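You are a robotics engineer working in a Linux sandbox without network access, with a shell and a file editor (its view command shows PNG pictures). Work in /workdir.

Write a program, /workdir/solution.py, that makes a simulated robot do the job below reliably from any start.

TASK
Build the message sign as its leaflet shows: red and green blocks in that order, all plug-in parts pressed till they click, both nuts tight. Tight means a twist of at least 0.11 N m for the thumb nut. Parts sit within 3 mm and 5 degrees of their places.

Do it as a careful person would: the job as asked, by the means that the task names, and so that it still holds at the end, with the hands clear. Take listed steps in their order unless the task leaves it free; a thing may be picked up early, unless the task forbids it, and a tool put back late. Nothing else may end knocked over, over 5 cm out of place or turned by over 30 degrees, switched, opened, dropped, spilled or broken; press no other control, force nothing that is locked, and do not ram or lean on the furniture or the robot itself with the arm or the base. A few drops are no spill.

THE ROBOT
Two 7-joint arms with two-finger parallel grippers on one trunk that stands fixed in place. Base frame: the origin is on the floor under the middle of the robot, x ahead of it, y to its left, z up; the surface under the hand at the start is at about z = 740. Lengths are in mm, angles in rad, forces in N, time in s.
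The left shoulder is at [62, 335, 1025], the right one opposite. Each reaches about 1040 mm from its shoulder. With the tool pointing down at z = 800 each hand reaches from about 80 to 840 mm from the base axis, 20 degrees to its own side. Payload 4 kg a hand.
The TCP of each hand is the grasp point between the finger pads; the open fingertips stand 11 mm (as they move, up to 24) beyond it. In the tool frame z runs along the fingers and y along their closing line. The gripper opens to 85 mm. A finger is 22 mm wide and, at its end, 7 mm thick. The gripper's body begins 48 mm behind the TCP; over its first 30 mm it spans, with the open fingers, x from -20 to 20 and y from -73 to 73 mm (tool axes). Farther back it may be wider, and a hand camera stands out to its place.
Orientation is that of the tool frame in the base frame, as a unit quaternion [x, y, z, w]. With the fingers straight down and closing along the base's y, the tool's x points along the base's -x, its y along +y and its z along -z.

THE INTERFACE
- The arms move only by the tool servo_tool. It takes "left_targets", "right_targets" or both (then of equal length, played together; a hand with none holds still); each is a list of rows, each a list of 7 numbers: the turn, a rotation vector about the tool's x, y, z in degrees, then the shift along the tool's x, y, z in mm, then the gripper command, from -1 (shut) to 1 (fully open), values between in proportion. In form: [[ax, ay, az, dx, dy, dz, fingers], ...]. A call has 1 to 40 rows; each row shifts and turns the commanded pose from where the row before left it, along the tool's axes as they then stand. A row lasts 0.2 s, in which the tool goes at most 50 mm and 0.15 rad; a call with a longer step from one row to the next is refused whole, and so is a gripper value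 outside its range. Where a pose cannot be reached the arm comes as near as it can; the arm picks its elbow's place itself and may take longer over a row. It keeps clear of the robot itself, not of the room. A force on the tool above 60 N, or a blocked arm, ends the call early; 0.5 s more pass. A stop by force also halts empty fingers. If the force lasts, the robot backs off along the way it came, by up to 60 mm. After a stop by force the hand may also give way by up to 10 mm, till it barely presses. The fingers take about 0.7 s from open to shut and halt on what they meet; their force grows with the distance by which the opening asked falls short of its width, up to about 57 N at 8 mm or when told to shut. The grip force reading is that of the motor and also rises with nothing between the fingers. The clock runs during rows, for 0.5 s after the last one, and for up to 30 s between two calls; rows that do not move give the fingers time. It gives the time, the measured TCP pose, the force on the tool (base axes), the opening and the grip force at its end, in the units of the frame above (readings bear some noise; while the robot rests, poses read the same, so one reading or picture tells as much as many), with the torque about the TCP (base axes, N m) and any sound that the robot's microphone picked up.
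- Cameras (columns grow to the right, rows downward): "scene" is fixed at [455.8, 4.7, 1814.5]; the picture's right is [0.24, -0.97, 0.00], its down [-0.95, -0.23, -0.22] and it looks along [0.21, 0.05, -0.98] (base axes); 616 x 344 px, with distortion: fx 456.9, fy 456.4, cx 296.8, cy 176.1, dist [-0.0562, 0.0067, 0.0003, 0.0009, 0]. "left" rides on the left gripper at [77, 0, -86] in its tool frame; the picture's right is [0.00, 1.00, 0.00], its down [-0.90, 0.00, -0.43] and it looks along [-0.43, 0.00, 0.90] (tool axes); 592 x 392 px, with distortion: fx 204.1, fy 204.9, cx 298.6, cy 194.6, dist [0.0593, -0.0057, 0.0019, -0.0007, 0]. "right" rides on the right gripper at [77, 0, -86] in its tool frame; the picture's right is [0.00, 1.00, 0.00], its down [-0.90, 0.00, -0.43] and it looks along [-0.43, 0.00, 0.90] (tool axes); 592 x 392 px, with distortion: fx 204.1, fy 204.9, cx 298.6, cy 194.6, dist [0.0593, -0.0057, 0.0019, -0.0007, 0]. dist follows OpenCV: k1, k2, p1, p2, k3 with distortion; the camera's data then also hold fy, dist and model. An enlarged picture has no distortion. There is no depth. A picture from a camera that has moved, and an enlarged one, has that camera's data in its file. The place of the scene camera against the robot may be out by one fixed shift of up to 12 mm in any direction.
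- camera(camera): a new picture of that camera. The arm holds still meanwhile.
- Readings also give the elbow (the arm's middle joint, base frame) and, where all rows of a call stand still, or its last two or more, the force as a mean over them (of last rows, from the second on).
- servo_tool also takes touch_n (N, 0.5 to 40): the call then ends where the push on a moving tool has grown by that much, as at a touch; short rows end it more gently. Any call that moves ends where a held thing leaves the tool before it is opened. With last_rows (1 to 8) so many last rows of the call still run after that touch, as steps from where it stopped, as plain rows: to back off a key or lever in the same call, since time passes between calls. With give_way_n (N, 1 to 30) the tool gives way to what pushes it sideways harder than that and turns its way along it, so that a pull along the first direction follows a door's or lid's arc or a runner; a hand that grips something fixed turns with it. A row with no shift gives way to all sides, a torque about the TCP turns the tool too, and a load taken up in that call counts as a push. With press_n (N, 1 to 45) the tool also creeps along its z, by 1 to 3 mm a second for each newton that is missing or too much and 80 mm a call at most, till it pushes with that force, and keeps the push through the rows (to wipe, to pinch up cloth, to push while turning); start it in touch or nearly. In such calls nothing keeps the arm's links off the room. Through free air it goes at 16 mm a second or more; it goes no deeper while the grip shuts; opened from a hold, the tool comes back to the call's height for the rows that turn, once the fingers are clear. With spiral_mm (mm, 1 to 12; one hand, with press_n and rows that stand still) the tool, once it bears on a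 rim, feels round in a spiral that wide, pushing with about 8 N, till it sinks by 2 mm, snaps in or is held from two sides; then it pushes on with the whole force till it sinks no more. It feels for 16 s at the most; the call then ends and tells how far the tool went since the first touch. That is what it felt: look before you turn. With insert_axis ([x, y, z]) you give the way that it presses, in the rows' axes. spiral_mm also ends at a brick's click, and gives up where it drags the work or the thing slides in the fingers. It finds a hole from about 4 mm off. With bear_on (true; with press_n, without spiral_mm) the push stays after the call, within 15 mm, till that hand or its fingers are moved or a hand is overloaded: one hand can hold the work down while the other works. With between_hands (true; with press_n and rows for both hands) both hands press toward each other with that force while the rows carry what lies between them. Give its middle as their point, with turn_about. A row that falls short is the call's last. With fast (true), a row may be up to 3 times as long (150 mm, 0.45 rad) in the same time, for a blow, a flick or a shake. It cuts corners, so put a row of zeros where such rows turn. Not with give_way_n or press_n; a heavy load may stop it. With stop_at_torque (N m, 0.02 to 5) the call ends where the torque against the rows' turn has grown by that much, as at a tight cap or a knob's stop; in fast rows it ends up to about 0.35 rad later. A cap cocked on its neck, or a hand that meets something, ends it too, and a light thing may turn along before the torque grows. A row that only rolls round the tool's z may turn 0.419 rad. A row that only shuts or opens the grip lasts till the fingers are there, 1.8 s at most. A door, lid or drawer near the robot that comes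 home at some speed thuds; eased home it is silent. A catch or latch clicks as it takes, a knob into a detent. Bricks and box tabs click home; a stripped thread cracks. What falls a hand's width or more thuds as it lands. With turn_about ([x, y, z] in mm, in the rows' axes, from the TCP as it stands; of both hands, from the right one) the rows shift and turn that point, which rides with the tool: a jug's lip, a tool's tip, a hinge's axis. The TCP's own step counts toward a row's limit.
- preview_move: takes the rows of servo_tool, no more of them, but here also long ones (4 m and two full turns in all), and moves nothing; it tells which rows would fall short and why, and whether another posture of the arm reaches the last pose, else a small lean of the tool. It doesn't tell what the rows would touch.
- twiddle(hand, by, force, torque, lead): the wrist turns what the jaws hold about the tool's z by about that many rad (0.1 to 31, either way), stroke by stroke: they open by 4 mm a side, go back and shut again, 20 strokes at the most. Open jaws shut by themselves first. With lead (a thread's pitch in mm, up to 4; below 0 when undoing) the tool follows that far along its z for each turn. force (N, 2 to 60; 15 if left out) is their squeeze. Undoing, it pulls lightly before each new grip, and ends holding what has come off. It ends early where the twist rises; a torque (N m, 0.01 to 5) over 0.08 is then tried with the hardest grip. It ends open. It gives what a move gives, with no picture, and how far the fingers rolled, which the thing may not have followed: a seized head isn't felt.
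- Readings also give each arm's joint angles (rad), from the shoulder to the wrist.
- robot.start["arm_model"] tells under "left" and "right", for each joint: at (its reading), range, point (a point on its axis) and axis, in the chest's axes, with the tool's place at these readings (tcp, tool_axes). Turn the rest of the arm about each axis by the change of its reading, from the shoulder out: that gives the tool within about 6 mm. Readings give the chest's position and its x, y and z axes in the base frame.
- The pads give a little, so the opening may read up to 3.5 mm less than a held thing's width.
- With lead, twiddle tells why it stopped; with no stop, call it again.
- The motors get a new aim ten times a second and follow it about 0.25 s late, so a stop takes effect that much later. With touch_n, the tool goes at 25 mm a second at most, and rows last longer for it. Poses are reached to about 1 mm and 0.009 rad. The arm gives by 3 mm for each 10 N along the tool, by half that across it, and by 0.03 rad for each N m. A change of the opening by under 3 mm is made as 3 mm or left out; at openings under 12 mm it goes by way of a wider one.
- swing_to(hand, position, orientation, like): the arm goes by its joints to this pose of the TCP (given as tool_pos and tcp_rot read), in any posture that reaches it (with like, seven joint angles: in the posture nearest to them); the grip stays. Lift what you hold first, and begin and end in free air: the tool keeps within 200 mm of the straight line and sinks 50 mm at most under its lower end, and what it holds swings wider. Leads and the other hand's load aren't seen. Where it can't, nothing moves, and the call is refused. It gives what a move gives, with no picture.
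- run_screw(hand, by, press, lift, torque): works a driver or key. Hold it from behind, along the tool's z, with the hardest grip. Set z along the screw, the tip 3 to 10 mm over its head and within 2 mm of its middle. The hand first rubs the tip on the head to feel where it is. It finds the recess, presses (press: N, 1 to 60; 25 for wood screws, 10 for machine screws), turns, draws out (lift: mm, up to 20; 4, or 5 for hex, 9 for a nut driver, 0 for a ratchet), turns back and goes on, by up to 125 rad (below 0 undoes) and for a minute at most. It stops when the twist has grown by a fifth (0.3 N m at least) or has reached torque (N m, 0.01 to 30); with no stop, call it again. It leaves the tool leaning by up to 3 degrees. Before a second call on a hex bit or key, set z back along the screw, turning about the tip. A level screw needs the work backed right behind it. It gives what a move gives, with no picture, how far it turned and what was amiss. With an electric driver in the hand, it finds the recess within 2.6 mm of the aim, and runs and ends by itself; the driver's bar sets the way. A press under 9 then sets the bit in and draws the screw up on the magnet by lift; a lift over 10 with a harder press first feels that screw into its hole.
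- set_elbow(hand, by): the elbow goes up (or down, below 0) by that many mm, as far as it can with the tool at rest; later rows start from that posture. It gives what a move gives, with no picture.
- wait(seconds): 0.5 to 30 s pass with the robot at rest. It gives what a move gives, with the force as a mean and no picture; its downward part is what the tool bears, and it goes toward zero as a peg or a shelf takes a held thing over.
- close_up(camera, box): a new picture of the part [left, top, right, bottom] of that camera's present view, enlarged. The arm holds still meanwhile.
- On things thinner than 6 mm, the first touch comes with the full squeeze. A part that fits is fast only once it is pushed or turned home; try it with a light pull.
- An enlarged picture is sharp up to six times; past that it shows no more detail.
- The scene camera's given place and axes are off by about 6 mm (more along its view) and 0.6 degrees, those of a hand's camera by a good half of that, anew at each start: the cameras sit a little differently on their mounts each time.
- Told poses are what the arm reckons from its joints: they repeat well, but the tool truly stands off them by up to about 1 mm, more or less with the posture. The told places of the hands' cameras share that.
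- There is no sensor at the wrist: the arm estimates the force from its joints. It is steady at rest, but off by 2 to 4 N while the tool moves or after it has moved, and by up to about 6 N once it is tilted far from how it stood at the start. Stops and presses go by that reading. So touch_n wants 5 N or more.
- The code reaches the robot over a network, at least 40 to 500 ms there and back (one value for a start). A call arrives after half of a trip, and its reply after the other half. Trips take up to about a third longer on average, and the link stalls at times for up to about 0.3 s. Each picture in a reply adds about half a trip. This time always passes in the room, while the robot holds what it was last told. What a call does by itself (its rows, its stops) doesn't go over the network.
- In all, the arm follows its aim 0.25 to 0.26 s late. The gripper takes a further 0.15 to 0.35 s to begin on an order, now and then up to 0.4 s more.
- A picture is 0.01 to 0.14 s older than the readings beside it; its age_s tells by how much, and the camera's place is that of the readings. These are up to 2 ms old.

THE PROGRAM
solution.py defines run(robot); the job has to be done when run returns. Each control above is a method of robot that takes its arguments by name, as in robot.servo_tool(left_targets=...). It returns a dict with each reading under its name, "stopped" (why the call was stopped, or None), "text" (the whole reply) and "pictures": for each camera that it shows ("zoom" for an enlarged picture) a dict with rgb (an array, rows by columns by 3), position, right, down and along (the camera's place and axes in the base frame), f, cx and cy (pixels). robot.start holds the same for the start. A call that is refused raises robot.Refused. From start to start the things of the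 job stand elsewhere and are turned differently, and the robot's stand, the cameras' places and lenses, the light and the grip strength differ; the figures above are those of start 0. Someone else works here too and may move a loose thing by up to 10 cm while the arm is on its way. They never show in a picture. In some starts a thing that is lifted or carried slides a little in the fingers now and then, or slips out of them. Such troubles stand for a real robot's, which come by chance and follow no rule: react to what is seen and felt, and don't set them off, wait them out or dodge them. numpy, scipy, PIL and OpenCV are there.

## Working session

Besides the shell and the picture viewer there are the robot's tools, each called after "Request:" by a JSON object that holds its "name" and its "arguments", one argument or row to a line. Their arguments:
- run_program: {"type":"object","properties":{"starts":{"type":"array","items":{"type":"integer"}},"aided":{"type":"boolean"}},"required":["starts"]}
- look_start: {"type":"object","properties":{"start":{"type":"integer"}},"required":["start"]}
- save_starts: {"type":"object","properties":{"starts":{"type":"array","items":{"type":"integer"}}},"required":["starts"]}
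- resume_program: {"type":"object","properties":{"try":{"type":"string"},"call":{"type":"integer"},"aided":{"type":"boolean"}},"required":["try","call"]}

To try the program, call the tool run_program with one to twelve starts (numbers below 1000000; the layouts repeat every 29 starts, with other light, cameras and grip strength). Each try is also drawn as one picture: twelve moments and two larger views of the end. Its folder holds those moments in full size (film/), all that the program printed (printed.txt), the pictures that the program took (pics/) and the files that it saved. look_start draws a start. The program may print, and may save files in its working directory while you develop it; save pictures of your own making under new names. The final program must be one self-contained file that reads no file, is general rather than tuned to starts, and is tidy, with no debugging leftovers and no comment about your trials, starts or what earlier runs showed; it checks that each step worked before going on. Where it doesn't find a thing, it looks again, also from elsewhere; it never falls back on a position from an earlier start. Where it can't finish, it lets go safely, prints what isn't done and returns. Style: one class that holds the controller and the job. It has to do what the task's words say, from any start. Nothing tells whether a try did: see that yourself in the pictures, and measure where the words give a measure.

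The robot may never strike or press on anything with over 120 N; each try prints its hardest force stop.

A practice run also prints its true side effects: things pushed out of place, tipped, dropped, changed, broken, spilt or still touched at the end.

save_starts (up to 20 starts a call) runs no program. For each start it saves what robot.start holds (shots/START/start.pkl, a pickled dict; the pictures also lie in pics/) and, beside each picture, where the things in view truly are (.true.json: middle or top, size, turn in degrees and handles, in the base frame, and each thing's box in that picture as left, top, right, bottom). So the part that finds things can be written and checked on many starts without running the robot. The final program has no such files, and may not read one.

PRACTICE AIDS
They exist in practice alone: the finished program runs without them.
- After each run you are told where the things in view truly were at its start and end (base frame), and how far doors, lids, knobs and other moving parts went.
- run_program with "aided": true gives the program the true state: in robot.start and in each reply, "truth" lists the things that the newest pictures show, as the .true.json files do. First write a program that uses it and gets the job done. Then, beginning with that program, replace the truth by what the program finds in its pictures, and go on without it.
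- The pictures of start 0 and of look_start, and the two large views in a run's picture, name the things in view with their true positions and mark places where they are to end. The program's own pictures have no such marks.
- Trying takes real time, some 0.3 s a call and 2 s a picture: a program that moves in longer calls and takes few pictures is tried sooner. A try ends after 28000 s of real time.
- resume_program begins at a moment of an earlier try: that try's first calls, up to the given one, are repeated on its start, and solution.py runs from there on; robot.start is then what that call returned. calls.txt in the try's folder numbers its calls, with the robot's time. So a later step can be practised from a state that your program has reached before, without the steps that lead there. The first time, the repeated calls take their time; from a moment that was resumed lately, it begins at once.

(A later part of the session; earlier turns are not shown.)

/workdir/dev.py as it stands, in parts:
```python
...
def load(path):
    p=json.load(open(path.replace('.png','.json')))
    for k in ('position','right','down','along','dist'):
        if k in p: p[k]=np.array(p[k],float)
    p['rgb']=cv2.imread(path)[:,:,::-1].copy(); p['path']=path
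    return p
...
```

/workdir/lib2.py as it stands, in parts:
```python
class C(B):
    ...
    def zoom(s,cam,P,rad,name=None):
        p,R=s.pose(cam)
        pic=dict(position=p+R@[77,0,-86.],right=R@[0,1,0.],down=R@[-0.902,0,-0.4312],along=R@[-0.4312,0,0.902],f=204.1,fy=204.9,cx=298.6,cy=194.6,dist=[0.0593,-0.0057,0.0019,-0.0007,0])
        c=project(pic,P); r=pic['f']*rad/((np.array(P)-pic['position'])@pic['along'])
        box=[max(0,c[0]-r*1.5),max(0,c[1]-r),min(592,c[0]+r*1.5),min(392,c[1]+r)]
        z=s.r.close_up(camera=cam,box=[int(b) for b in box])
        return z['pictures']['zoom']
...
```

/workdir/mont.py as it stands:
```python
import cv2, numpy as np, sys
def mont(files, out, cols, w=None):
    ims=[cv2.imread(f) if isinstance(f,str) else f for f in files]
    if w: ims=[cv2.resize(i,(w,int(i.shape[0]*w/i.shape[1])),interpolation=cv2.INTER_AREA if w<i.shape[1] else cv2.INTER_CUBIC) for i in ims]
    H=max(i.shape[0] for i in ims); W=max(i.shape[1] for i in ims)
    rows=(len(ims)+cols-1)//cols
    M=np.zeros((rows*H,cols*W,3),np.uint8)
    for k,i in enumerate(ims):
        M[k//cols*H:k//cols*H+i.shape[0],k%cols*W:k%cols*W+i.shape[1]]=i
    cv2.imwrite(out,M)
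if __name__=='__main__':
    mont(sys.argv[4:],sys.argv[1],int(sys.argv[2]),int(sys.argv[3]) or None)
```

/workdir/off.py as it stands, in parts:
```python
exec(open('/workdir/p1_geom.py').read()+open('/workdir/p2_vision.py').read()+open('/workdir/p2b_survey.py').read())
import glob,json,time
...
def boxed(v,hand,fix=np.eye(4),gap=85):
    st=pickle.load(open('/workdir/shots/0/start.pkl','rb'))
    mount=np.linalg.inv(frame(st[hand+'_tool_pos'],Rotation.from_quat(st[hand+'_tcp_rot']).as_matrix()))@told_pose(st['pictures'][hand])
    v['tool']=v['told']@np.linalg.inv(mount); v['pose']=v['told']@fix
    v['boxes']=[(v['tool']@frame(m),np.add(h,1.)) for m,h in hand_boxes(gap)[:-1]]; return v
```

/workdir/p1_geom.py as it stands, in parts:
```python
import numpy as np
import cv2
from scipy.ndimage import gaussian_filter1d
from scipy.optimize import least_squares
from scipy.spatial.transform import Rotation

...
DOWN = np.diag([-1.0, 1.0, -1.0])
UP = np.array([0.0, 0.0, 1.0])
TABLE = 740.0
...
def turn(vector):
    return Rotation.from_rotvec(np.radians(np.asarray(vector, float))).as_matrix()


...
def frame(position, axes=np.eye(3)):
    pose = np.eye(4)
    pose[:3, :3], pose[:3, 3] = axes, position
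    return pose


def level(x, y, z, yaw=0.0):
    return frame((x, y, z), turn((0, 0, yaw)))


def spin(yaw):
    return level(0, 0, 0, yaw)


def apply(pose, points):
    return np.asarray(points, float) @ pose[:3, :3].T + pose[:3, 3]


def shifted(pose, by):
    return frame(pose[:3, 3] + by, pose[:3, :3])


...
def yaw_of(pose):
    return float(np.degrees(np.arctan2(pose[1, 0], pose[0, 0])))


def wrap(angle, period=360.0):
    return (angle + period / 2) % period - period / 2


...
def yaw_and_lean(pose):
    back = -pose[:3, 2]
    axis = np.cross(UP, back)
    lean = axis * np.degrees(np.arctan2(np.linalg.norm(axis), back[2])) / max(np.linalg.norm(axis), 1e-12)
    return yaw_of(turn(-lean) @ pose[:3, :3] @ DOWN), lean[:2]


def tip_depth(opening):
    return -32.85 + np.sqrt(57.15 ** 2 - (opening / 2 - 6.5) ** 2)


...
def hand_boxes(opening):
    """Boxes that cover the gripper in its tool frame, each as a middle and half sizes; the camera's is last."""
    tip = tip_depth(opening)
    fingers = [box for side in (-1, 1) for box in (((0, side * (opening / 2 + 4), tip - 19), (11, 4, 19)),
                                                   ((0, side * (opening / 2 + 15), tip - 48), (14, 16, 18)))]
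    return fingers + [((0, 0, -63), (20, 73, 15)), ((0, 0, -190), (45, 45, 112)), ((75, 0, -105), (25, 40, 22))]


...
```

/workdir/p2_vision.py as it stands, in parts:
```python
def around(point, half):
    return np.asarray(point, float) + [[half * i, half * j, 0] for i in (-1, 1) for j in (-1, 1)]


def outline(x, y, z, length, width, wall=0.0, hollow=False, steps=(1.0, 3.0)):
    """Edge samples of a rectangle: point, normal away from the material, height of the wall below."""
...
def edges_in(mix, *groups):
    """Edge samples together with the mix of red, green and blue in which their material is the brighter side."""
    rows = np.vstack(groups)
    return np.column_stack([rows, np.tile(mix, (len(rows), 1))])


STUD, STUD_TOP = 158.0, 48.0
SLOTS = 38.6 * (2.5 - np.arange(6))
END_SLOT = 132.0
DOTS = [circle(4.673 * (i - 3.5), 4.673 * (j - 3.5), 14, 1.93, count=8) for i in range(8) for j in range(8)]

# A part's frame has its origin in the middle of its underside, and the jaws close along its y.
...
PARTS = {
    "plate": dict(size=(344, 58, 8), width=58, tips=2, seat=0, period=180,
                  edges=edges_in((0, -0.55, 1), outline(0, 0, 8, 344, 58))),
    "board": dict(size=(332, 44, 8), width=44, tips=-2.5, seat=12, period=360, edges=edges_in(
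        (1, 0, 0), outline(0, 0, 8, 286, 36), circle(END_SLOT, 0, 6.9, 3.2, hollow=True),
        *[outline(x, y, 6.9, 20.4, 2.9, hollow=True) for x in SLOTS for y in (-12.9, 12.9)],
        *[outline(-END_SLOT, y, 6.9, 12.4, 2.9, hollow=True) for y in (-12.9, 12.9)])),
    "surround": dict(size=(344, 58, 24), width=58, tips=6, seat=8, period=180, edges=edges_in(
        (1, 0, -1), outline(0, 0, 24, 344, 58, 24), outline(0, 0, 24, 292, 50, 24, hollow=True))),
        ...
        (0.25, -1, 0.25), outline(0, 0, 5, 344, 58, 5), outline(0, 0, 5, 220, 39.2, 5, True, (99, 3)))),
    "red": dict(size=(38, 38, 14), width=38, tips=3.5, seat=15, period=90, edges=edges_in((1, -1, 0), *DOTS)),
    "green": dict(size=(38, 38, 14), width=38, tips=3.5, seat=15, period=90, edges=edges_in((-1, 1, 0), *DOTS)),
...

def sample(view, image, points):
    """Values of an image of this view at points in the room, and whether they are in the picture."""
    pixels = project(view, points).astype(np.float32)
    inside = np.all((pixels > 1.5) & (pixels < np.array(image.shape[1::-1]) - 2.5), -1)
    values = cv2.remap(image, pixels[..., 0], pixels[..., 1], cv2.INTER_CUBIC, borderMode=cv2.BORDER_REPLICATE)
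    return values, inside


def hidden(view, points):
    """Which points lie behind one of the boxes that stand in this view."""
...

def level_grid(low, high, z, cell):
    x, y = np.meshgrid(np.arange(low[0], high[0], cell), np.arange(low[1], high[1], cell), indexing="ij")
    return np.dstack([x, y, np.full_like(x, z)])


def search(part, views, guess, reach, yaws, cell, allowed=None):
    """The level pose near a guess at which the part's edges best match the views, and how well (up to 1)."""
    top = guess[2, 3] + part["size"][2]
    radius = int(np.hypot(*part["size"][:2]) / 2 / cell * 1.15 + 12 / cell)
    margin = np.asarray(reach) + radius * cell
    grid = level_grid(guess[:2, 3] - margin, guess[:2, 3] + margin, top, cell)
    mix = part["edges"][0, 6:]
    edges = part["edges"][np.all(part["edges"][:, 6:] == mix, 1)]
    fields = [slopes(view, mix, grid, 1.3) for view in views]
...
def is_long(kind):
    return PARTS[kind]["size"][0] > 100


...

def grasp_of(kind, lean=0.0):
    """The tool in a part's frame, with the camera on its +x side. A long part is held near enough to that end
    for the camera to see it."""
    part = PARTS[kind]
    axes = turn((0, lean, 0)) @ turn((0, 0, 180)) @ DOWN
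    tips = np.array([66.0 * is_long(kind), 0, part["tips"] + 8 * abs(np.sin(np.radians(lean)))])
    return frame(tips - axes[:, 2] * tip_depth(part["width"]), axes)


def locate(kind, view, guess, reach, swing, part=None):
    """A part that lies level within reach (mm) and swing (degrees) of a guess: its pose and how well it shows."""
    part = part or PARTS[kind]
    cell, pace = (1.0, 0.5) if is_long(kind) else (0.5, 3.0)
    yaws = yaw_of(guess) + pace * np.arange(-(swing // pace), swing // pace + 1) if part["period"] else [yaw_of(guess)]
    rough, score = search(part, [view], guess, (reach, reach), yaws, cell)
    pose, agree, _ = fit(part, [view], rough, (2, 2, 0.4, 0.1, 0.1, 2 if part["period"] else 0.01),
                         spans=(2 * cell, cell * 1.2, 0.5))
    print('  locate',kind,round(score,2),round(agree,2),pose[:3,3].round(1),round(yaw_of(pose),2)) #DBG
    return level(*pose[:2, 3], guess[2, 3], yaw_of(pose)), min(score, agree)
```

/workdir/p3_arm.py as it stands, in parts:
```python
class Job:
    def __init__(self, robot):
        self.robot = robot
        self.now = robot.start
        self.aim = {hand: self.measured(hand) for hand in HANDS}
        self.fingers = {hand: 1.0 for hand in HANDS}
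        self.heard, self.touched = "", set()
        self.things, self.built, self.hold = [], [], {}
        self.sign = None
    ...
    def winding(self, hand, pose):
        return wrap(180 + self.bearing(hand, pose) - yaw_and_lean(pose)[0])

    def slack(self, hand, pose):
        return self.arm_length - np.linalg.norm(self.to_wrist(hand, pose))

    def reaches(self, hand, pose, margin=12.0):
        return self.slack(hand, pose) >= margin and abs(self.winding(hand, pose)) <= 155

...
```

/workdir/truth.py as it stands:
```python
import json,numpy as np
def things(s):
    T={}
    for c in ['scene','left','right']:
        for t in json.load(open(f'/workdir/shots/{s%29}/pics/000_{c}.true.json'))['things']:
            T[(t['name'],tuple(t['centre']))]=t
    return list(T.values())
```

View /workdir/tmp/m.png

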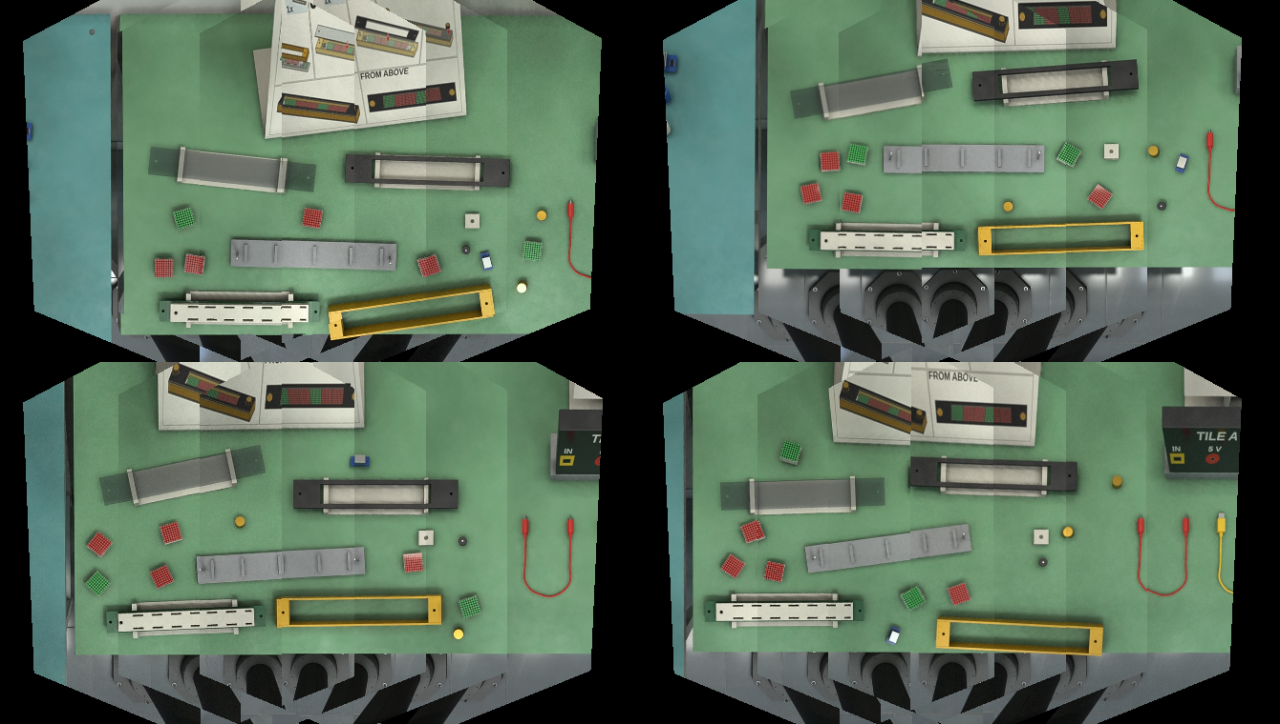

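```bash
cd /workdir && cat > p2b_survey.py <<'E'

def from_above(view, grid):
    """The view's colours on a level grid, balanced so that the mat looks as usual, and which cells it sees."""
    colours, inside = sample(view, np.float32(view["rgb"]), grid)
    colours, seen = np.maximum(colours, 0), inside & ~hidden(view, grid)
    green = seen & (colours[..., 1] > 1.12 * colours[..., ::2].max(-1))
    return colours * (MAT / np.median(colours[green], 0) if green.sum() > 200 else 1), seen


def ramp(value, low, high):
    return np.clip((value - low) / (high - low), 0, 1)


def morph(mask, operation, size):
    return cv2.morphologyEx(np.uint8(mask), operation, np.ones((int(size),) * 2, np.uint8)) > 0


def shades(colours):
    """How much each cell looks like the mat, like paper and like each kind of small part, from 0 to 1."""
    fine = np.log(colours[..., 1] + 20)
    grain = cv2.medianBlur(np.float32(np.abs(fine - cv2.medianBlur(np.float32(fine), 3))), 5)
    red, green, blue = np.moveaxis(np.log(cv2.GaussianBlur(colours, (0, 0), 0.6) + 8), -1, 0)
    grey = ramp(abs(green - red), 0.24, 0.14) * ramp(abs(green - blue), 0.3, 0.15)
    return {
        "mat": ramp(abs(green - red - 0.31), 0.2, 0.12) * ramp(abs(green - blue - 0.27), 0.2, 0.12)
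        * ramp(grain, 0.035, 0.015),
        "paper": ramp(green, 4.8, 5.0) * grey,
        "red": ramp(red - green, 0.0, 0.3) * ramp(green - blue, 0.6, 0.35),
        "green": ramp(grain, 0.015, 0.04) * ramp(green - np.maximum(red, blue), 0.02, 0.12),
        "card": 3.5 * ramp(blue - green, -0.02, 0.12) * ramp(blue - red, 0.2, 0.35),
        "buzzer": ramp(green, 4.85, 4.5) * grey,
        "nut": ramp(green - blue, 0.35, 0.6) * ramp(red - green, -0.25, -0.05) * ramp(red - green, 0.7, 0.5),
    }


def ring_mean(values, inner, outer):
    reach = int(outer / CELL)
    radius = CELL * np.hypot(*np.mgrid[-reach:reach + 1, -reach:reach + 1])
    kernel = np.float32((radius >= inner) & (radius <= outer))
    return cv2.filter2D(np.float32(values), -1, kernel / kernel.sum(), borderType=cv2.BORDER_CONSTANT)


def footprint(kind, pose, margin=0.0):
    """The cells of the table's grid that a part covers."""
    local = apply(np.linalg.inv(pose), GRID)
    return np.all(np.abs(local[..., :2]) < np.array(PARTS[kind]["size"][:2]) / 2 + margin, -1)


def at_cells(values, points):
    cells = np.clip((points[..., :2] - GRID[0, 0, :2]) / CELL + 0.5, 0, np.array(values.shape) - 1).astype(int)
    return values[cells[..., 0], cells[..., 1]]


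def table_maps(views):
    """For each place of the table, how much it looks like the mat, like paper and like each kind of small part."""
    sights = [from_above(view, GRID) for view in views]
    aside = np.array([np.where(seen, np.linalg.norm(GRID[..., :2] - view["pose"][:2, 3], axis=2), np.inf)
                      for view, (_, seen) in zip(views, sights)])
    maps = dict.fromkeys(("mat", "paper", *SMALL), 0)
    for number, (colours, seen) in enumerate(sights):
        shade = shades(colours)
        for kind in ("mat", "paper"):
            maps[kind] = maps[kind] + shade[kind] * seen * (aside.argmin(0) == number)
        for kind, (filled, clear) in SMALL.items():
            like = np.minimum(ring_mean(shade[kind] * seen, 0, filled), 1) - ring_mean(shade[kind], clear, clear + 6)
            like *= ramp(ring_mean(shade["mat"] * seen, clear + 2, clear + 12), 0.1, 0.75)
            maps[kind] = np.maximum(maps[kind], like * seen * (aside[number] < aside.min(0) + 130))
    return maps


def peaks(likeness):
    """The places of the table's grid that stand out, best first."""
    likeness = likeness.copy()
    while likeness.max() > 0.25:
        place = GRID[np.unravel_index(np.argmax(likeness), likeness.shape)]
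        yield place[:2]
        likeness[np.linalg.norm(GRID - place, axis=2) < 30] = 0


def find_long(kind, views, taken):
    """The pose of a long part in the survey, outside the cells that are taken, or None."""
    part, taken = PARTS[kind], taken.copy()
    middle = level(*GRID.mean((0, 1))[:2], TABLE + part["lies"])
    for yaws in (np.arange(66, 114, 1.5), np.arange(66, 114, 1.5), np.arange(0, 180, 1.5)):
        pose, score = search(part, views, middle, (300, 520), yaws, 2.5, lambda places: ~at_cells(taken, places))
        ends = apply(pose, [[(x, y, part["size"][2]) for x in (-150, -142, 142, 150) for y in (-14, 14)]])
        red, green, _ = np.log(np.median(np.vstack([colours[seen] for colours, seen in (
            (sample(view, np.float32(view["rgb"]), ends)) for view in views)]), 0) + 8)
        print('   ',kind,round(score,2),pose[:2,3],yaw_of(pose),round(green-red,2),round(green,2)) #DBG
        if score > 0.3:
            return pose
        taken |= footprint(kind, pose)
    return None


def read_strip(view, scale):
    """The colours of the blocks in the leaflet's picture of the finished sign, from left to right, or None.
    The scale is in pixels to a millimetre."""
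    colours = cv2.GaussianBlur(np.float32(view["rgb"]), (0, 0), 0.9 * scale)
    bright = colours.min(2) > np.percentile(colours.min(2), 70)
    red, green, blue = np.moveaxis(np.log(colours / np.median(colours[bright], 0) + 0.03), -1, 0)
    is_red = (red - green > 0.25) & (green - blue < 0.25)
    is_green = (green - red > 0.25) & (green - blue > 0.1)
    lit = morph(morph(is_red | is_green, cv2.MORPH_CLOSE, 4 * scale), cv2.MORPH_OPEN, 6 * scale)
    count, labels = cv2.connectedComponents(np.uint8(lit))
    best = (0.55, None)
    for label in range(1, count):
        bar = labels == label
        places = np.argwhere(bar)[:, ::-1]
        _, sides, axes = np.linalg.svd(places - places.mean(0), full_matrices=False)
        along = places @ axes[0] * np.sign(axes[0, 0])
        rim = morph(bar, cv2.MORPH_DILATE, 6 * scale) & ~bar
        if not (70 < np.ptp(along) / scale < 200 and 4.5 < sides[0] / sides[1] < 9.5) or np.median(green[rim]) > -0.7:
            continue
        bins = np.digitize(along, np.linspace(along.min(), along.max(), len(SLOTS) + 1)[1:-1])
        shares = np.bincount(bins, is_red[bar] * 1.0 - is_green[bar]) / np.maximum(np.bincount(bins), 1)
        print('   strip',round(np.ptp(along)/scale),round(sides[0]/sides[1],1),np.median(green[rim]).round(2),shares.round(2)) #DBG
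        if np.abs(shares).min() > best[0]:
            best = (np.abs(shares).min(), ["red" if share > 0 else "green" for share in shares])
    return best[1]

E
python3 - <<'E'
import re
s=open('/workdir/p1_geom.py').read()
open('/workdir/p1_geom.py','w').write(s)
s=open('/workdir/p2_vision.py').read()
s=s.replace('''def sample(view, image, points):''','''CELL = 2.0
GRID = level_grid((300, -720), (1060, 620), TABLE + 12, CELL)
MAT = np.float32([105, 145, 108])
SMALL = {"red": (19, 29), "green": (19, 29), "card": (19, 24), "buzzer": (9, 14), "nut": (11, 16)}


def sample(view, image, points):''')
lg=s[s.index('def level_grid'):s.index('def search(')]
s=s.replace(lg,'').replace('def around(',lg+'def around(')
for k,l in (('plate',0),('board',14),('surround',0),('window',14),('bezel',14),('red',0),('green',0),('card',0),('buzzer',0),('nut',0)):
    s=re.sub(r'("%s": dict\(size=\([^)]*\), width=[\d.]+, tips=[-\d.]+,) '%k,r'\1 lies=%d, '%l,s)
open('/workdir/p2_vision.py','w').write(s)
E
cat > tmp/sv.py <<'E'
import sys; sys.path.insert(0,'/workdir')
exec(open('/workdir/off.py').read())
from truth import things
N={'red':'red dot','green':'green dot','card':'controller','buzzer':'buzzer','nut':'thumb','surround':'sign sur','plate':'sign back','board':'driver','bezel':'sign bez','window':'sign win'}
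for d in sorted(glob.glob('runs/014_start*')):
    s=int(d.split('start')[1]); fs=sorted(glob.glob(d+'/pics/*zoom.png')); vs=[boxed(view(f),'left') for f in fs[:7]]
    T=things(s); t0=time.time(); like=table_maps(vs); out=[]
    taken=np.zeros(GRID.shape[:2],bool)
    for k in ('surround','plate','board','bezel','window'):
        p=find_long(k,vs,taken); taken|=footprint(k,p,4); t=[t for t in T if t['name'].startswith(N[k])][0]
        if np.linalg.norm(p[:2,3]-t['centre'][:2])>9: print('      WRONG',t['centre'],t['yaw'])
    for k in SMALL:
        tr=[np.array(t['centre'][:2]) for t in T if t['name'].startswith(N[k]) and 'holder' not in t['name']]
        L=like[k]*~taken; good=[(at_cells(L,p),min(np.linalg.norm(p-q) for q in tr)) for p in peaks(L)]
        out.append(f"{k}:{sum(d<16 for _,d in good)}/{len(tr)} min {min([sc for sc,d in good if d<16] or [0]):.2f} err {max([d for sc,d in good if d<16] or [0]):.0f} false {max([sc for sc,d in good if d>=16] or [0]):.2f}")
    v=view(fs[-1])
    print(s,' | '.join(out),read_strip(v,v['f']/380),round(time.time()-t0))
E
python3 tmp/sv.py
```

```text
    surround 0.74 [ 409. -241.] 97.5 -0.21 5.19
      WRONG [399.0, -242.0, 752.0] -82.0
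    plate 0.74 [521.5 -38.5] 88.5 -0.04 4.87
    board 0.52 [406.5 119. ] 88.5 0.17 4.88
    bezel 0.73 [ 699.  -278.5] 88.5 -0.05 4.23
    window 0.65 [701.5 131.5] 84.0 0.19 4.51
   strip 148 7.1 -1.22 [-0.95  0.92  0.95 -0.78  0.96  0.99]
   strip 102 9.4 -1.15 [-1.    0.06  0.99  1.    0.25 -0.99]
13 red:4/4 min 0.99 err 6 false 0.38 | green:2/2 min 1.00 err 7 false 0.00 | card:1/1 min 0.99 err 9 false 0.49 | buzzer:1/1 min 0.80 err 6 false 0.35 | nut:1/2 min 0.93 err 4 false 0.42 ['green', 'red', 'red', 'green', 'red', 'red'] 11
    surround 0.83 [ 561.5 -241. ] 91.5 -0.24 5.14
    plate 0.76 [711.5 -33.5] 87.0 -0.01 4.96
    board 0.52 [546.5 144. ] 91.5 0.2 4.76
    bezel 0.76 [ 856.5 -231. ] 91.5 -0.02 4.18
    window 0.73 [859.  211.5] 89.99999999999999 0.18 4.53
   strip 124 6.0 -1.18 [-0.94  0.97  0.98 -0.9   0.96  0.99]
15 red:4/4 min 0.98 err 6 false 0.41 | green:2/2 min 0.99 err 5 false 0.00 | card:1/1 min 0.98 err 7 false 0.39 | buzzer:1/1 min 0.80 err 4 false 0.34 | nut:2/2 min 0.85 err 4 false 0.29 ['green', 'red', 'red', 'green', 'red', 'red'] 12
    surround 0.76 [494.  -93.5] 88.5 -0.11 4.31
    plate 0.68 [609.   71.5] 92.99999999999999 -0.03 4.93
    board 0.53 [459. 259.] 91.5 0.22 4.65
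    bezel 0.7 [ 726.5 -148.5] 92.99999999999999 -0.04 4.26
    window 0.65 [731.5 256.5] 89.99999999999999 0.19 4.6
   strip 157 7.4 -1.34 [-0.91  1.    0.94 -0.89  0.99  1.  ]
18 red:4/4 min 0.99 err 6 false 0.42 | green:2/2 min 1.00 err 4 false 0.00 | card:1/1 min 0.55 err 1 false 0.31 | buzzer:1/1 min 0.74 err 4 false 0.44 | nut:2/2 min 1.00 err 4 false 0.83 ['green', 'red', 'red', 'green', 'red', 'red'] 11
    surround 0.74 [ 561.5 -263.5] 91.5 -0.21 5.06
    plate 0.71 [726.5 -61. ] 89.99999999999999 -0.01 4.88
    board 0.48 [554.  99.] 89.99999999999999 0.42 4.69
    bezel 0.74 [ 884. -251.] 94.5 -0.01 4.09
    window 0.63 [869. 134.] 100.50000000000001 0.18 4.48
   strip 122 6.0 -1.15 [-0.95  0.96  0.93 -0.83  0.98  1.  ]
22 red:4/4 min 0.99 err 4 false 0.40 | green:2/2 min 1.00 err 3 false 0.00 | card:1/1 min 0.86 err 2 false 0.38 | buzzer:1/1 min 0.75 err 4 false 0.34 | nut:2/2 min 0.98 err 4 false 0.35 ['green', 'red', 'red', 'green', 'red', 'red'] 12
    surround 0.78 [ 539.  -133.5] 89.99999999999999 0.2 4.76
    plate 0.73 [634.  29.] 92.99999999999999 -0.03 4.85
    board 0.47 [521.5 229. ] 92.99999999999999 0.24 4.63
    bezel 0.72 [ 779. -171.] 89.99999999999999 -0.07 4.06
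    window 0.66 [819.  236.5] 102.0 0.16 4.42
   strip 128 6.1 -1.18 [-0.9   0.98  0.96 -0.87  0.99  1.  ]
24 red:4/4 min 0.99 err 3 false 0.43 | green:2/2 min 1.00 err 3 false 0.00 | card:1/1 min 1.00 err 13 false 0.81 | buzzer:1/1 min 0.78 err 3 false 0.56 | nut:2/2 min 0.99 err 4 false 0.66 ['green', 'red', 'red', 'green', 'red', 'red'] 13
    surround 0.74 [ 534.  -223.5] 89.99999999999999 0.17 4.7
      WRONG [530.0, -215.0, 752.0] -90.0
    plate 0.51 [671.5 -58.5] 85.5 -0.03 4.88
    board 0.37 [539.  146.5] 79.50000000000001 0.06 4.94
    bezel 0.56 [ 781.5 -206. ] 88.5 -0.04 4.09
    window 0.44 [776.5 179. ] 91.5 0.19 4.5
   strip 143 6.3 -1.27 [-0.95  0.97  0.98 -0.9   0.96  1.  ]
25 red:4/4 min 0.98 err 11 false 0.43 | green:2/2 min 0.98 err 10 false 0.00 | card:1/1 min 1.00 err 12 false 0.43 | buzzer:1/1 min 0.70 err 7 false 0.38 | nut:2/2 min 1.00 err 10 false 0.40 ['green', 'red', 'red', 'green', 'red', 'red'] 12
    surround 0.73 [ 486.5 -176. ] 87.0 0.13 4.75
    plate 0.72 [669.  101.5] 97.5 0.0 4.88
    board 0.51 [536.5 316.5] 89.99999999999999 0.41 4.6
    bezel 0.6 [ 816.5 -123.5] 88.5 -0.0 4.12
    window 0.63 [784. 279.] 92.99999999999999 0.19 4.52
   strip 136 6.2 -1.24 [-0.9   1.    0.95 -0.9   0.99  1.  ]
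27 red:4/4 min 0.98 err 3 false 0.44 | green:2/2 min 1.00 err 4 false 0.25 | card:1/1 min 1.00 err 9 false 0.65 | buzzer:1/1 min 0.77 err 2 false 0.58 | nut:2/2 min 1.00 err 5 false 0.81 ['green', 'red', 'red', 'green', 'red', 'red'] 11
    surround 0.74 [ 581.5 -118.5] 89.99999999999999 -0.13 4.99
    plate 0.76 [736.5 101.5] 88.5 -0.0 4.91
    board 0.52 [566.5 241.5] 81.0 0.05 5.11
    bezel 0.72 [ 834. -141.] 87.0 -0.01 4.18
    window 0.72 [834.  301.5] 85.5 0.2 4.51
   strip 132 6.2 -1.0 [-0.94  1.    0.96 -0.9   0.98  1.  ]
28 red:4/4 min 0.92 err 3 false 0.58 | green:2/2 min 0.92 err 4 false 0.00 | card:1/1 min 0.42 err 16 false 0.00 | buzzer:1/1 min 0.81 err 1 false 0.64 | nut:2/2 min 0.97 err 3 false 0.80 ['green', 'red', 'red', 'green', 'red', 'red'] 12
```

```bash
cd /workdir && python3 - <<'E'
s=open('p2b_survey.py').read()
old=s[s.index('        ends = apply(pose, [[(x, y'):s.index('        if score > 0.3:')]
s=s.replace(old,'').replace('''    for yaws in (np.arange(66, 114, 1.5), np.arange(66, 114, 1.5), np.arange(0, 180, 1.5)):''','''    for yaws in (np.arange(66, 114, 1.5), np.arange(0, 180, 1.5)):''').replace('''        taken |= footprint(kind, pose)
''','').replace('''    part, taken = PARTS[kind], taken.copy()
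''','''    part = PARTS[kind]
''')
s=s.replace('''        print('   strip',round(np.ptp(along)/scale),round(sides[0]/sides[1],1),np.median(green[rim]).round(2),shares.round(2)) #DBG
''','')
s+='''
def by_label(view, pose):
    """A block's pose with its y toward a labelled side, where the pins are, or None if the view leaves doubt."""
    eye = apply(np.linalg.inv(pose), view["pose"][:3, 3])
    side = 90 * np.floor(np.degrees(np.arctan2(eye[1], eye[0])) / 90)
    spots = [[(19, y, z) for y in row for z in (8, 9, 10)] for row in ((-6, -2, 2, 6), (-16, -14, 14, 16))]
    shade = []
    for yaw in (side, side + 90):
        middle, ends = sample(view, np.float32(view["rgb"].mean(2)), apply(pose @ spin(yaw), spots))[0].mean(1)
        shade.append(middle / ends)
    print('  label',np.round(shade,2)) #DBG
    if min(shade) > 0.8 or np.ptp(shade) < 0.15:
        return None
    return pose @ spin(side + 90 * np.argmin(shade) - 90)


def unknown_things(maps, known):
    """Points on whatever is neither mat nor a known part. What has no mat behind it is taken to rise steeply."""
    other = ~morph(maps["mat"] > 0.5, cv2.MORPH_OPEN, 3) & ~known
    behind = np.cumprod((other | known)[::-1], 0)[::-1] * other
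    height = np.where(behind * (GRID[..., 0] > 750), 1.7 * CELL * np.cumsum(behind * (GRID[..., 0] > 750), 0), 0)
    points = np.dstack([GRID[..., :2], TABLE + np.maximum(height * ~other.all(0), 10)])
    return points[::3, ::3][morph(other, cv2.MORPH_OPEN, 3)[::3, ::3]]


def tops(kind):
    """Points on the upper faces of a part."""
    length, width, height = PARTS[kind]["size"]
    faces = [(0, length, width, height)]
    if kind == "plate":
        faces += [(x, 5, 5, z) for x in (-STUD, STUD) for z in (STUD_TOP / 2, STUD_TOP)]
    if kind == "rest":
        faces = [(0, length, width, 3)] + [(x, 10, width, height) for x in (-RAIL, RAIL)]
    return np.array([(at + x, y, z) for at, length, width, z in faces
                     for x in np.linspace(-length / 2, length / 2, int(length / 5) + 2)
                     for y in np.linspace(-width / 2, width / 2, int(width / 5) + 2)])


def clearance(points, pose, boxes):
    """The least distance from the points to boxes that are given in the frame of a pose, up to 30 mm."""
    local = apply(np.linalg.inv(pose), points[np.abs(points[:, :2] - pose[:2, 3]).max(1) < 220])
    least = 30.0
    for middle, half in boxes:
        beyond = np.abs(local - middle) - half
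        gaps = np.linalg.norm(np.maximum(beyond, 0), axis=1) + np.minimum(beyond.max(1), 0)
        least = gaps.min(initial=least)
    return least

'''
open('p2b_survey.py','w').write(s)
s=open('p2_vision.py').read()
s=s.replace('END_SLOT = 132.0\n','END_SLOT = 132.0\nRAIL = 105.0\n')
s=s.replace('''    "red": dict(''','''    "rest": dict(size=(220, 72, 14), lies=0, period=180, edges=edges_in(
        (1, 0, 0), outline(0, 0, 3, 200, 72, steps=(99, 3)),
        *[outline(x, 0, 14, 10, 72, 11, steps=(1, 1)) for x in (-RAIL, RAIL)])),
    "red": dict(''')
old=s[s.index('def grasp_of'):s.index('def locate(')]
new='''def grasp_at(x, z, width, lean):
    """The tool with its fingertips at a place and its camera on the +x side, toward which the fingers lean."""
    axes = turn((0, -lean, 0)) @ turn((0, 0, 180)) @ DOWN
    return frame(np.array([x, 0, z]) - axes[:, 2] * tip_depth(width), axes)


def grasp_of(kind):
    """The tool in a part's frame. A long part is held near enough to one end for the camera to see it."""
    return grasp_at(66.0 * is_long(kind), PARTS[kind]["tips"], PARTS[kind]["width"], 0)


'''
s=s.replace(old,new)
open('p2_vision.py','w').write(s)
E
cat > p4_plan.py <<'E'

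    def cloud(self, *without):
        """Points on top of all that stands on the table."""
        placed = [(thing.kind, thing.pose) for thing in self.things if thing not in without]
        placed += [(kind, self.seat(kind, x)) for kind, x in self.built]
        return np.vstack([self.unknown] + [apply(pose, TOPS[kind]) for kind, pose in placed])

    def seat(self, kind, x, turned=0.0):
        return self.sign @ level(x, 0, PARTS[kind]["seat"], turned)

    def merit(self, hand, pose, opening, cloud):
        """How well a pose suits a hand: above zero if it is in reach and clear of things."""
        if not self.reaches(hand, pose, 9):
            return -1.0
        room = clearance(cloud, pose, hand_boxes(opening)) - 1
        ease = min(self.slack(hand, pose), 50) / 25 + 1 - abs(self.winding(hand, pose)) / 155
        return min(room, 7) + ease if room > 0 else -1.0

    def best_grasp(self, hand, pose, ways, cloud):
        """The best of some ways (the part's turn, the tool on it, the width to hold) to take a part, or None."""
        plans = [Grasp(self.merit(hand, pose @ spin(yaw) @ tool, width + spare, cloud) - cost - lean_of(tool) / 15,
                       hand, yaw, tool, width, width + spare)
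                 for yaw, tool, width in ways for spare, cost in ((14, 0), (8, 0.5))]
        return max((plan for plan in plans if plan.merit > -1), key=lambda plan: plan.merit, default=None)

    def plan_direct(self, kind, pose, x, cloud):
        """The best grasp with which one hand can both take a part and fit it, and the part's turn in the sign."""
        part, tool, plans = PARTS[kind], grasp_of(kind), []
        for hand in HANDS:
            for turned in (0, 180) if kind != "nut" else range(0, 360, 30):
                fitting = self.seat(kind, x, turned) @ tool
                yaws = (0, 180) if part["period"] else range(0, 360, 15)
                if is_long(kind):
                    yaws = [turned + 180 * (kind != "board" and abs(wrap(yaw_of(pose) - yaw_of(self.sign))) > 90)]
                ease = self.merit(hand, fitting, part["width"] + 8, cloud if is_long(kind) else self.unknown)
                if ease > 0 and self.reaches(hand, fitting, 20):
                    grasp = self.best_grasp(hand, pose, [(yaw, tool, part["width"]) for yaw in yaws], cloud)
                    plans += [(grasp.merit + ease, grasp, turned)] if grasp else []
        return max(plans, key=lambda plan: plan[0], default=None)

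    def free_spots(self, cloud):
        """Places on the bare mat, the roomiest first."""
        spots = level_grid((420, -480), (720, 480), TABLE, 20).reshape(-1, 3)
        room = cKDTree(cloud[:, :2]).query(spots[:, :2])[0]
        order = np.argsort(np.linalg.norm(spots[:, :2] - (560, 0), axis=1) / 25 - np.minimum(room, 60))
        return spots[order][room[order] > 36]

    def plan_shift(self, thing, suits):
        """A grasp on a small part, leaning if need be, and a free place for it that suits."""
        kind, cloud = thing.kind, self.cloud(thing)
        length, width, _ = PARTS[kind]["size"]
        tips = 3.5 if kind == "card" else PARTS[kind]["tips"]
        ways = [(yaw, grasp_at(0, tips + 8 * np.sin(np.radians(lean)), across, lean), across)
                for yaw in range(0, 360, 90 if PARTS[kind]["period"] else 30) for lean in (0, 15, 25, 35, 45)
                for across in [length if yaw % 180 else width]]
        grasps = filter(None, (self.best_grasp(hand, thing.pose, ways, cloud) for hand in HANDS))
        for grasp in sorted(grasps, key=lambda grasp: -grasp.merit):
            for spot in self.free_spots(cloud):
                for yaw in (0, 90, -90):
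                    place = level(*spot, yaw)
                    if self.merit(grasp.hand, place @ grasp.tool, grasp.opening, cloud) > 6 \
                            and suits(place @ spin(-grasp.yaw), cloud):
                        return grasp, place
        return None

    def plan_plate(self, plate):
        """The nearest place for the plate where every seat is well in reach and the hands have room around it."""
        cloud, tool = self.cloud(plate), grasp_of("plate")

        def suits(pose):
            spots = [pose @ level(x, 0, 35) @ frame((0, 0, 0), DOWN) for x in (-STUD, -66, -19, 19, 66, STUD)]
            return all(max(self.slack(hand, spot) for hand in HANDS) > 33 for spot in spots)

        if suits(plate.pose):
            return None
        shifts = [(x, y) for x in range(-10, -200, -10) for y in range(-120, 121, 15)]
        for room in (20, 12, 5):
            for shift in sorted(shifts, key=lambda shift: np.hypot(*shift)):
                for yaw in (90, 84, 96):
                    place = level(*(plate.pose[:2, 3] + shift), TABLE, yaw)
                    if suits(place) and clearance(cloud, place, [((0, 0, 20), (172, 29, 20))]) > room:
                        grasps = [self.best_grasp(hand, plate.pose, [(end, tool, 58)], cloud)
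                                  for hand in HANDS for end in (0, 180)
                                  if self.merit(hand, place @ spin(end) @ tool, 68, cloud) > 0]
                        if any(grasps):
                            grasp = max(filter(None, grasps), key=lambda grasp: grasp.merit)
                            return grasp, place @ spin(grasp.yaw)
        raise Trouble("there is no room for the plate within reach")

    def rail_grasps(self, rest):
        """Ways to hold a rest by the near end of a rail, which stands out from under the part on it."""
        near = rest.pose @ spin(-90 if np.sin(np.radians(yaw_of(rest.pose))) > 0 else 90)
        for lean in (15, 22, 30):
            tilt = np.radians(lean)
            for y in (-RAIL, RAIL):
                tool = level(0, y, 0) @ grasp_at(-28.5 - 11 * np.cos(tilt), 1.5 + 11 * np.sin(tilt), 10, lean)
                for hand in HANDS:
                    if self.reaches(hand, near @ tool):
                        yield hand, np.linalg.inv(rest.pose) @ near @ tool

    def plan_pull(self, thing, rest, cloud):
        """The shortest pull on a rest that brings its part within reach: the hand, its grasp and the shift."""
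        shifts = [np.array((x, y, 0)) for x in range(-15, -160, -8) for y in range(-60, 61, 20)]
        for shift in sorted(shifts, key=np.linalg.norm):
            plan = self.plan_direct(thing.kind, shifted(thing.pose, shift), 0, cloud)
            if not plan or not self.reaches(plan[1].hand, shifted(thing.pose, shift) @ spin(plan[1].yaw) @ plan[1].tool, 20):
                continue
            way = [shifted(rest.pose, share * shift) for share in np.linspace(0, 1, 6)]
            if min(clearance(cloud, pose, [((0, 0, 10), (110, 36, 10)), ((0, 0, 17), (172, 29, 3))]) for pose in way[1:]) < 6:
                continue
            for hand, tool in self.rail_grasps(rest):
                if min(clearance(cloud, pose @ tool, hand_boxes(24)) for pose in way) > 4:
                    return hand, tool, shift
        return None
E
python3 - <<'E'
s=open('/workdir/p1_geom.py').read()
s=s.replace('import numpy as np\nimport cv2\n','from collections import namedtuple\n\nimport cv2\nimport numpy as np\n').replace('from scipy.spatial.transform','from scipy.spatial import cKDTree\nfrom scipy.spatial.transform')
s=s.replace('def tip_depth(','def lean_of(pose):\n    return float(np.linalg.norm(yaw_and_lean(pose)[1]))\n\n\ndef tip_depth(')
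open('/workdir/p1_geom.py','w').write(s)
s=open('/workdir/p3_arm.py').read()
s=s.replace('class Job:','''TOPS = {kind: tops(kind) for kind in PARTS}
Grasp = namedtuple("Grasp", "merit hand yaw tool width opening")


class Trouble(Exception):
    """A step did not work."""


class Thing:
    def __init__(self, kind, pose):
        self.kind, self.pose = kind, pose


class Job:''',1)
open('/workdir/p3_arm.py','w').write(s)
E
cat > tmp/plan.py <<'E'
import sys,pickle,time; sys.path.insert(0,'/workdir')
exec(''.join(open('/workdir/'+f).read() for f in ('p1_geom.py','p2_vision.py','p2b_survey.py','p3_arm.py','p4_plan.py')))
from truth import things
np.set_printoptions(suppress=True,precision=0,linewidth=170)
N={'red':'red dot','green':'green dot','card':'controller','buzzer':'buzzer','nut':'thumb','surround':'sign sur','plate':'sign back','board':'driver','bezel':'sign bez','window':'sign win'}
class R: pass
for s in map(int,sys.argv[1:]) if sys.argv[1:] else range(29):
    r=R(); r.start=pickle.load(open(f'/workdir/shots/{s}/start.pkl','rb')); j=Job(r); t0=time.time()
    unk=[np.zeros((0,3))]; rests={}
    for t in things(s):
        k=next((k for k,v in N.items() if t['name'].startswith(v) and 'holder' not in t['name']),None)
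        if 'holder' in t['name']: unk.append(apply(level(*t['centre'][:2],736,0),TOPS['red']*[.8,.8,1]))
        if not k: continue
        th=Thing(k,level(*t['centre'][:2],740+PARTS[k]['lies'],t['yaw']+180*is_long(k)*(t['yaw']<0))); j.things.append(th)
        if PARTS[k]['lies']: rests[k]=Thing('rest',shifted(th.pose,-14*UP)); j.things.append(rests[k])
    edge=min(t.pose[0,3] for t in j.things)-35
    unk.append(level_grid((300,-700),(edge,600),750,8).reshape(-1,3)); j.unknown=np.vstack(unk)
    of=lambda k:[t for t in j.things if t.kind==k]
    out=[]; pl=of('plate')[0]
    try: p=j.plan_plate(pl)
    except Trouble: print(s,'NO PLATE'); continue
    if p: out.append(f'plate{p[1][:2,3]-pl.pose[:2,3]}'); pl.pose=p[1]@spin(-p[0].yaw)
    j.sign=pl.pose; j.things.remove(pl); j.built.append(('plate',0))
    for k,x in [('board',0),*zip(['green','red','red','green','red','red'],SLOTS),('buzzer',132),('card',-132),('surround',0),('window',0),('bezel',0),('nut',STUD),('nut',-STUD)]:
        plans=[(j.plan_direct(k,t.pose,x,j.cloud(t)),t) for t in of(k)]
        ok=[(p,t) for p,t in plans if p]
        if ok:
            p,t=max(ok,key=lambda q:q[0][0])
            if p[1].merit<4: out.append(f'{k}~{p[1].merit:.1f}')
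        elif is_long(k):
            t=of(k)[0]; q=k in rests and j.plan_pull(t,rests[k],j.cloud(t,rests[k]))
            if not q and k in rests: q=j.plan_pull(t,rests[k],j.cloud(t,rests[k],*of('nut'))); out.append('NUT-IN-WAY')
            out.append(f'{k}:pull{q[2][:2]}L{lean_of(q[1]):.0f}' if q else f'{k}:FAIL')
        else:
            qs=[(j.plan_shift(t,lambda pose,cloud:j.plan_direct(k,pose,x,cloud)),t) for t in of(k)]; qs=[q for q in qs if q[0]]
            if qs: q,t=max(qs,key=lambda q:q[0][0].merit); out.append(f'{k}:shift L{lean_of(q[0].tool):.0f}')
            else: out.append(f'{k}:FAIL'); t=of(k)[0]
        j.things.remove(t); j.built.append((k,x))
    print(s,' '.join(out),round(time.time()-t0))
E
python3 tmp/plan.py
```

```text
0 red:shift L0 red:shift L0 surround:FAIL window:pull[-31   0]L15 bezel:pull[-23   0]L15 nut:shift L0 nut:shift L25 9
1 nut:shift L0 7
2 red:shift L0 buzzer:shift L0 4
3 red:shift L0 surround~1.9 nut:shift L0 nut:shift L35 8
4 red:shift L0 red:shift L0 window:pull[-39  20]L15 bezel:pull[-15   0]L15 3
5 buzzer:shift L0 3
6  2
7 green:shift L35 buzzer:shift L0 surround:FAIL window:pull[-31   0]L15 nut:shift L0 7
8 green:shift L0 red:shift L0 red:shift L15 window:pull[-39   0]L15 nut:shift L25 4
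9 red:shift L0 red:shift L25 nut:shift L15 4
10 plate[-40. -15.] red:shift L0 green:shift L0 red:shift L0 red:shift L0 NUT-IN-WAY window:FAIL NUT-IN-WAY bezel:FAIL nut:shift L0 15
11  3
12 green:shift L0 buzzer:shift L0 card:shift L15 window:pull[-63   0]L15 bezel:pull[-15 -60]L15 nut:shift L0 10
13  2
14 window:pull[-31   0]L15 bezel:pull[-15   0]L15 nut:shift L0 5
15 plate[-30.   0.] red:shift L0 red:shift L15 buzzer:shift L0 window:pull[-95   0]L15 NUT-IN-WAY bezel:FAIL 11
16 red:shift L0 red:shift L0 4
17 green:shift L15 buzzer:shift L0 2
18 nut:shift L0 4
19 red:shift L0 6
20 card:shift L15 4
21 plate[-20.   0.] red:shift L0 red:shift L0 window:pull[-55   0]L15 NUT-IN-WAY bezel:FAIL 13
22 plate[-40.  15.] red:shift L0 red:shift L0 buzzer:shift L0 window:pull[-103    0]L15 NUT-IN-WAY bezel:FAIL nut:shift L0 15
23 red:shift L0 red:shift L0 window:pull[-39  20]L15 nut:shift L15 5
24 buzzer:shift L0 card:shift L25 window:pull[-39   0]L15 6
25 red:shift L0 red:shift L0 red:shift L25 card:shift L15 window:pull[-23   0]L15 nut:shift L0 8
26 plate[-30.  75.] green:shift L15 buzzer:shift L0 window:pull[-79   0]L15 NUT-IN-WAY bezel:FAIL nut:shift L0 13
27 green:shift L25 buzzer:shift L0 NUT-IN-WAY bezel:FAIL nut:shift L0 nut:shift L15 12
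28 NO PLATE
```

```bash
cd /workdir && cat >> tmp/plan.py <<'E'
    if len(sys.argv)==2:
        t=Thing('bezel',shifted(rests['bezel'].pose,14*UP)); j.built=[b for b in j.built if b[0] not in('bezel','nut')]; cloud=j.cloud(rests['bezel'])
        for x in range(-70,-120,-8):
            sh=np.array([x,0,0]); p=j.plan_direct('bezel',shifted(t.pose,sh),0,cloud)
            rp=shifted(rests['bezel'].pose,sh)
            print(x,p and (p[1].hand,p[1].yaw,round(j.slack(p[1].hand,shifted(t.pose,sh)@spin(p[1].yaw)@p[1].tool))),clearance(cloud,rp,[((0,0,10),(110,36,10)),((0,0,17),(172,29,3))]),[(h,round(lean_of(T)),round(clearance(cloud,rp@T,hand_boxes(24)))) for h,T in j.rail_grasps(rests['bezel'])])
        for h in HANDS:
            for tu in (0,180): f=j.seat('bezel',0,tu)@grasp_of('bezel'); print(h,tu,j.slack(h,f),j.winding(h,f),clearance(cloud,f,hand_boxes(66)))
E
python3 tmp/plan.py 15
```

```text
15 plate[-30.   0.] red:shift L0 red:shift L15 buzzer:shift L0 window:pull[-95   0]L15 NUT-IN-WAY bezel:FAIL 14
-70 None 24.630088198612953 [('right', 15, 30), ('right', 15, 1), ('right', 22, 30), ('right', 22, -2), ('right', 30, 30), ('right', 30, -5)]
-78 None 16.63130663736183 [('right', 15, 30), ('right', 15, -4), ('right', 22, 30), ('right', 22, -5), ('right', 30, 30), ('right', 30, -6)]
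-86 ('right', 180, 15) 8.63252507611071 [('right', 15, 30), ('right', 15, -4), ('right', 22, 30), ('right', 22, -5), ('right', 30, 30), ('right', 30, -6)]
-94 ('right', 180, 23) 0.6337435148595887 [('right', 15, 30), ('right', 15, -4), ('right', 22, 30), ('right', 22, -5), ('right', 30, 30), ('right', 30, -5)]
-102 ('right', 180, 31) -7.365038046391533 [('right', 15, 30), ('right', 15, -4), ('right', 22, 30), ('right', 22, -4), ('right', 30, 30), ('right', 30, -6)]
-110 ('right', 180, 39) -8.0 [('right', 15, 30), ('right', 15, -4), ('right', 22, 30), ('right', 22, -5), ('right', 30, 30), ('right', 30, -6)]
-118 ('right', 180, 47) -8.0 [('right', 15, 30), ('right', 15, -4), ('right', 22, 30), ('right', 22, -5), ('right', 30, 30), ('right', 30, -6)]
left 0 40.26789611763172 -122.19484888491462 3.9999999999998863
left 180 -37.775775199550935 49.454155421417056 3.9999999999998863
right 0 14.107193635156136 -65.38314721925445 3.9999999999998863
right 180 58.02901963001921 104.34169254697855 3.9999999999998863
```

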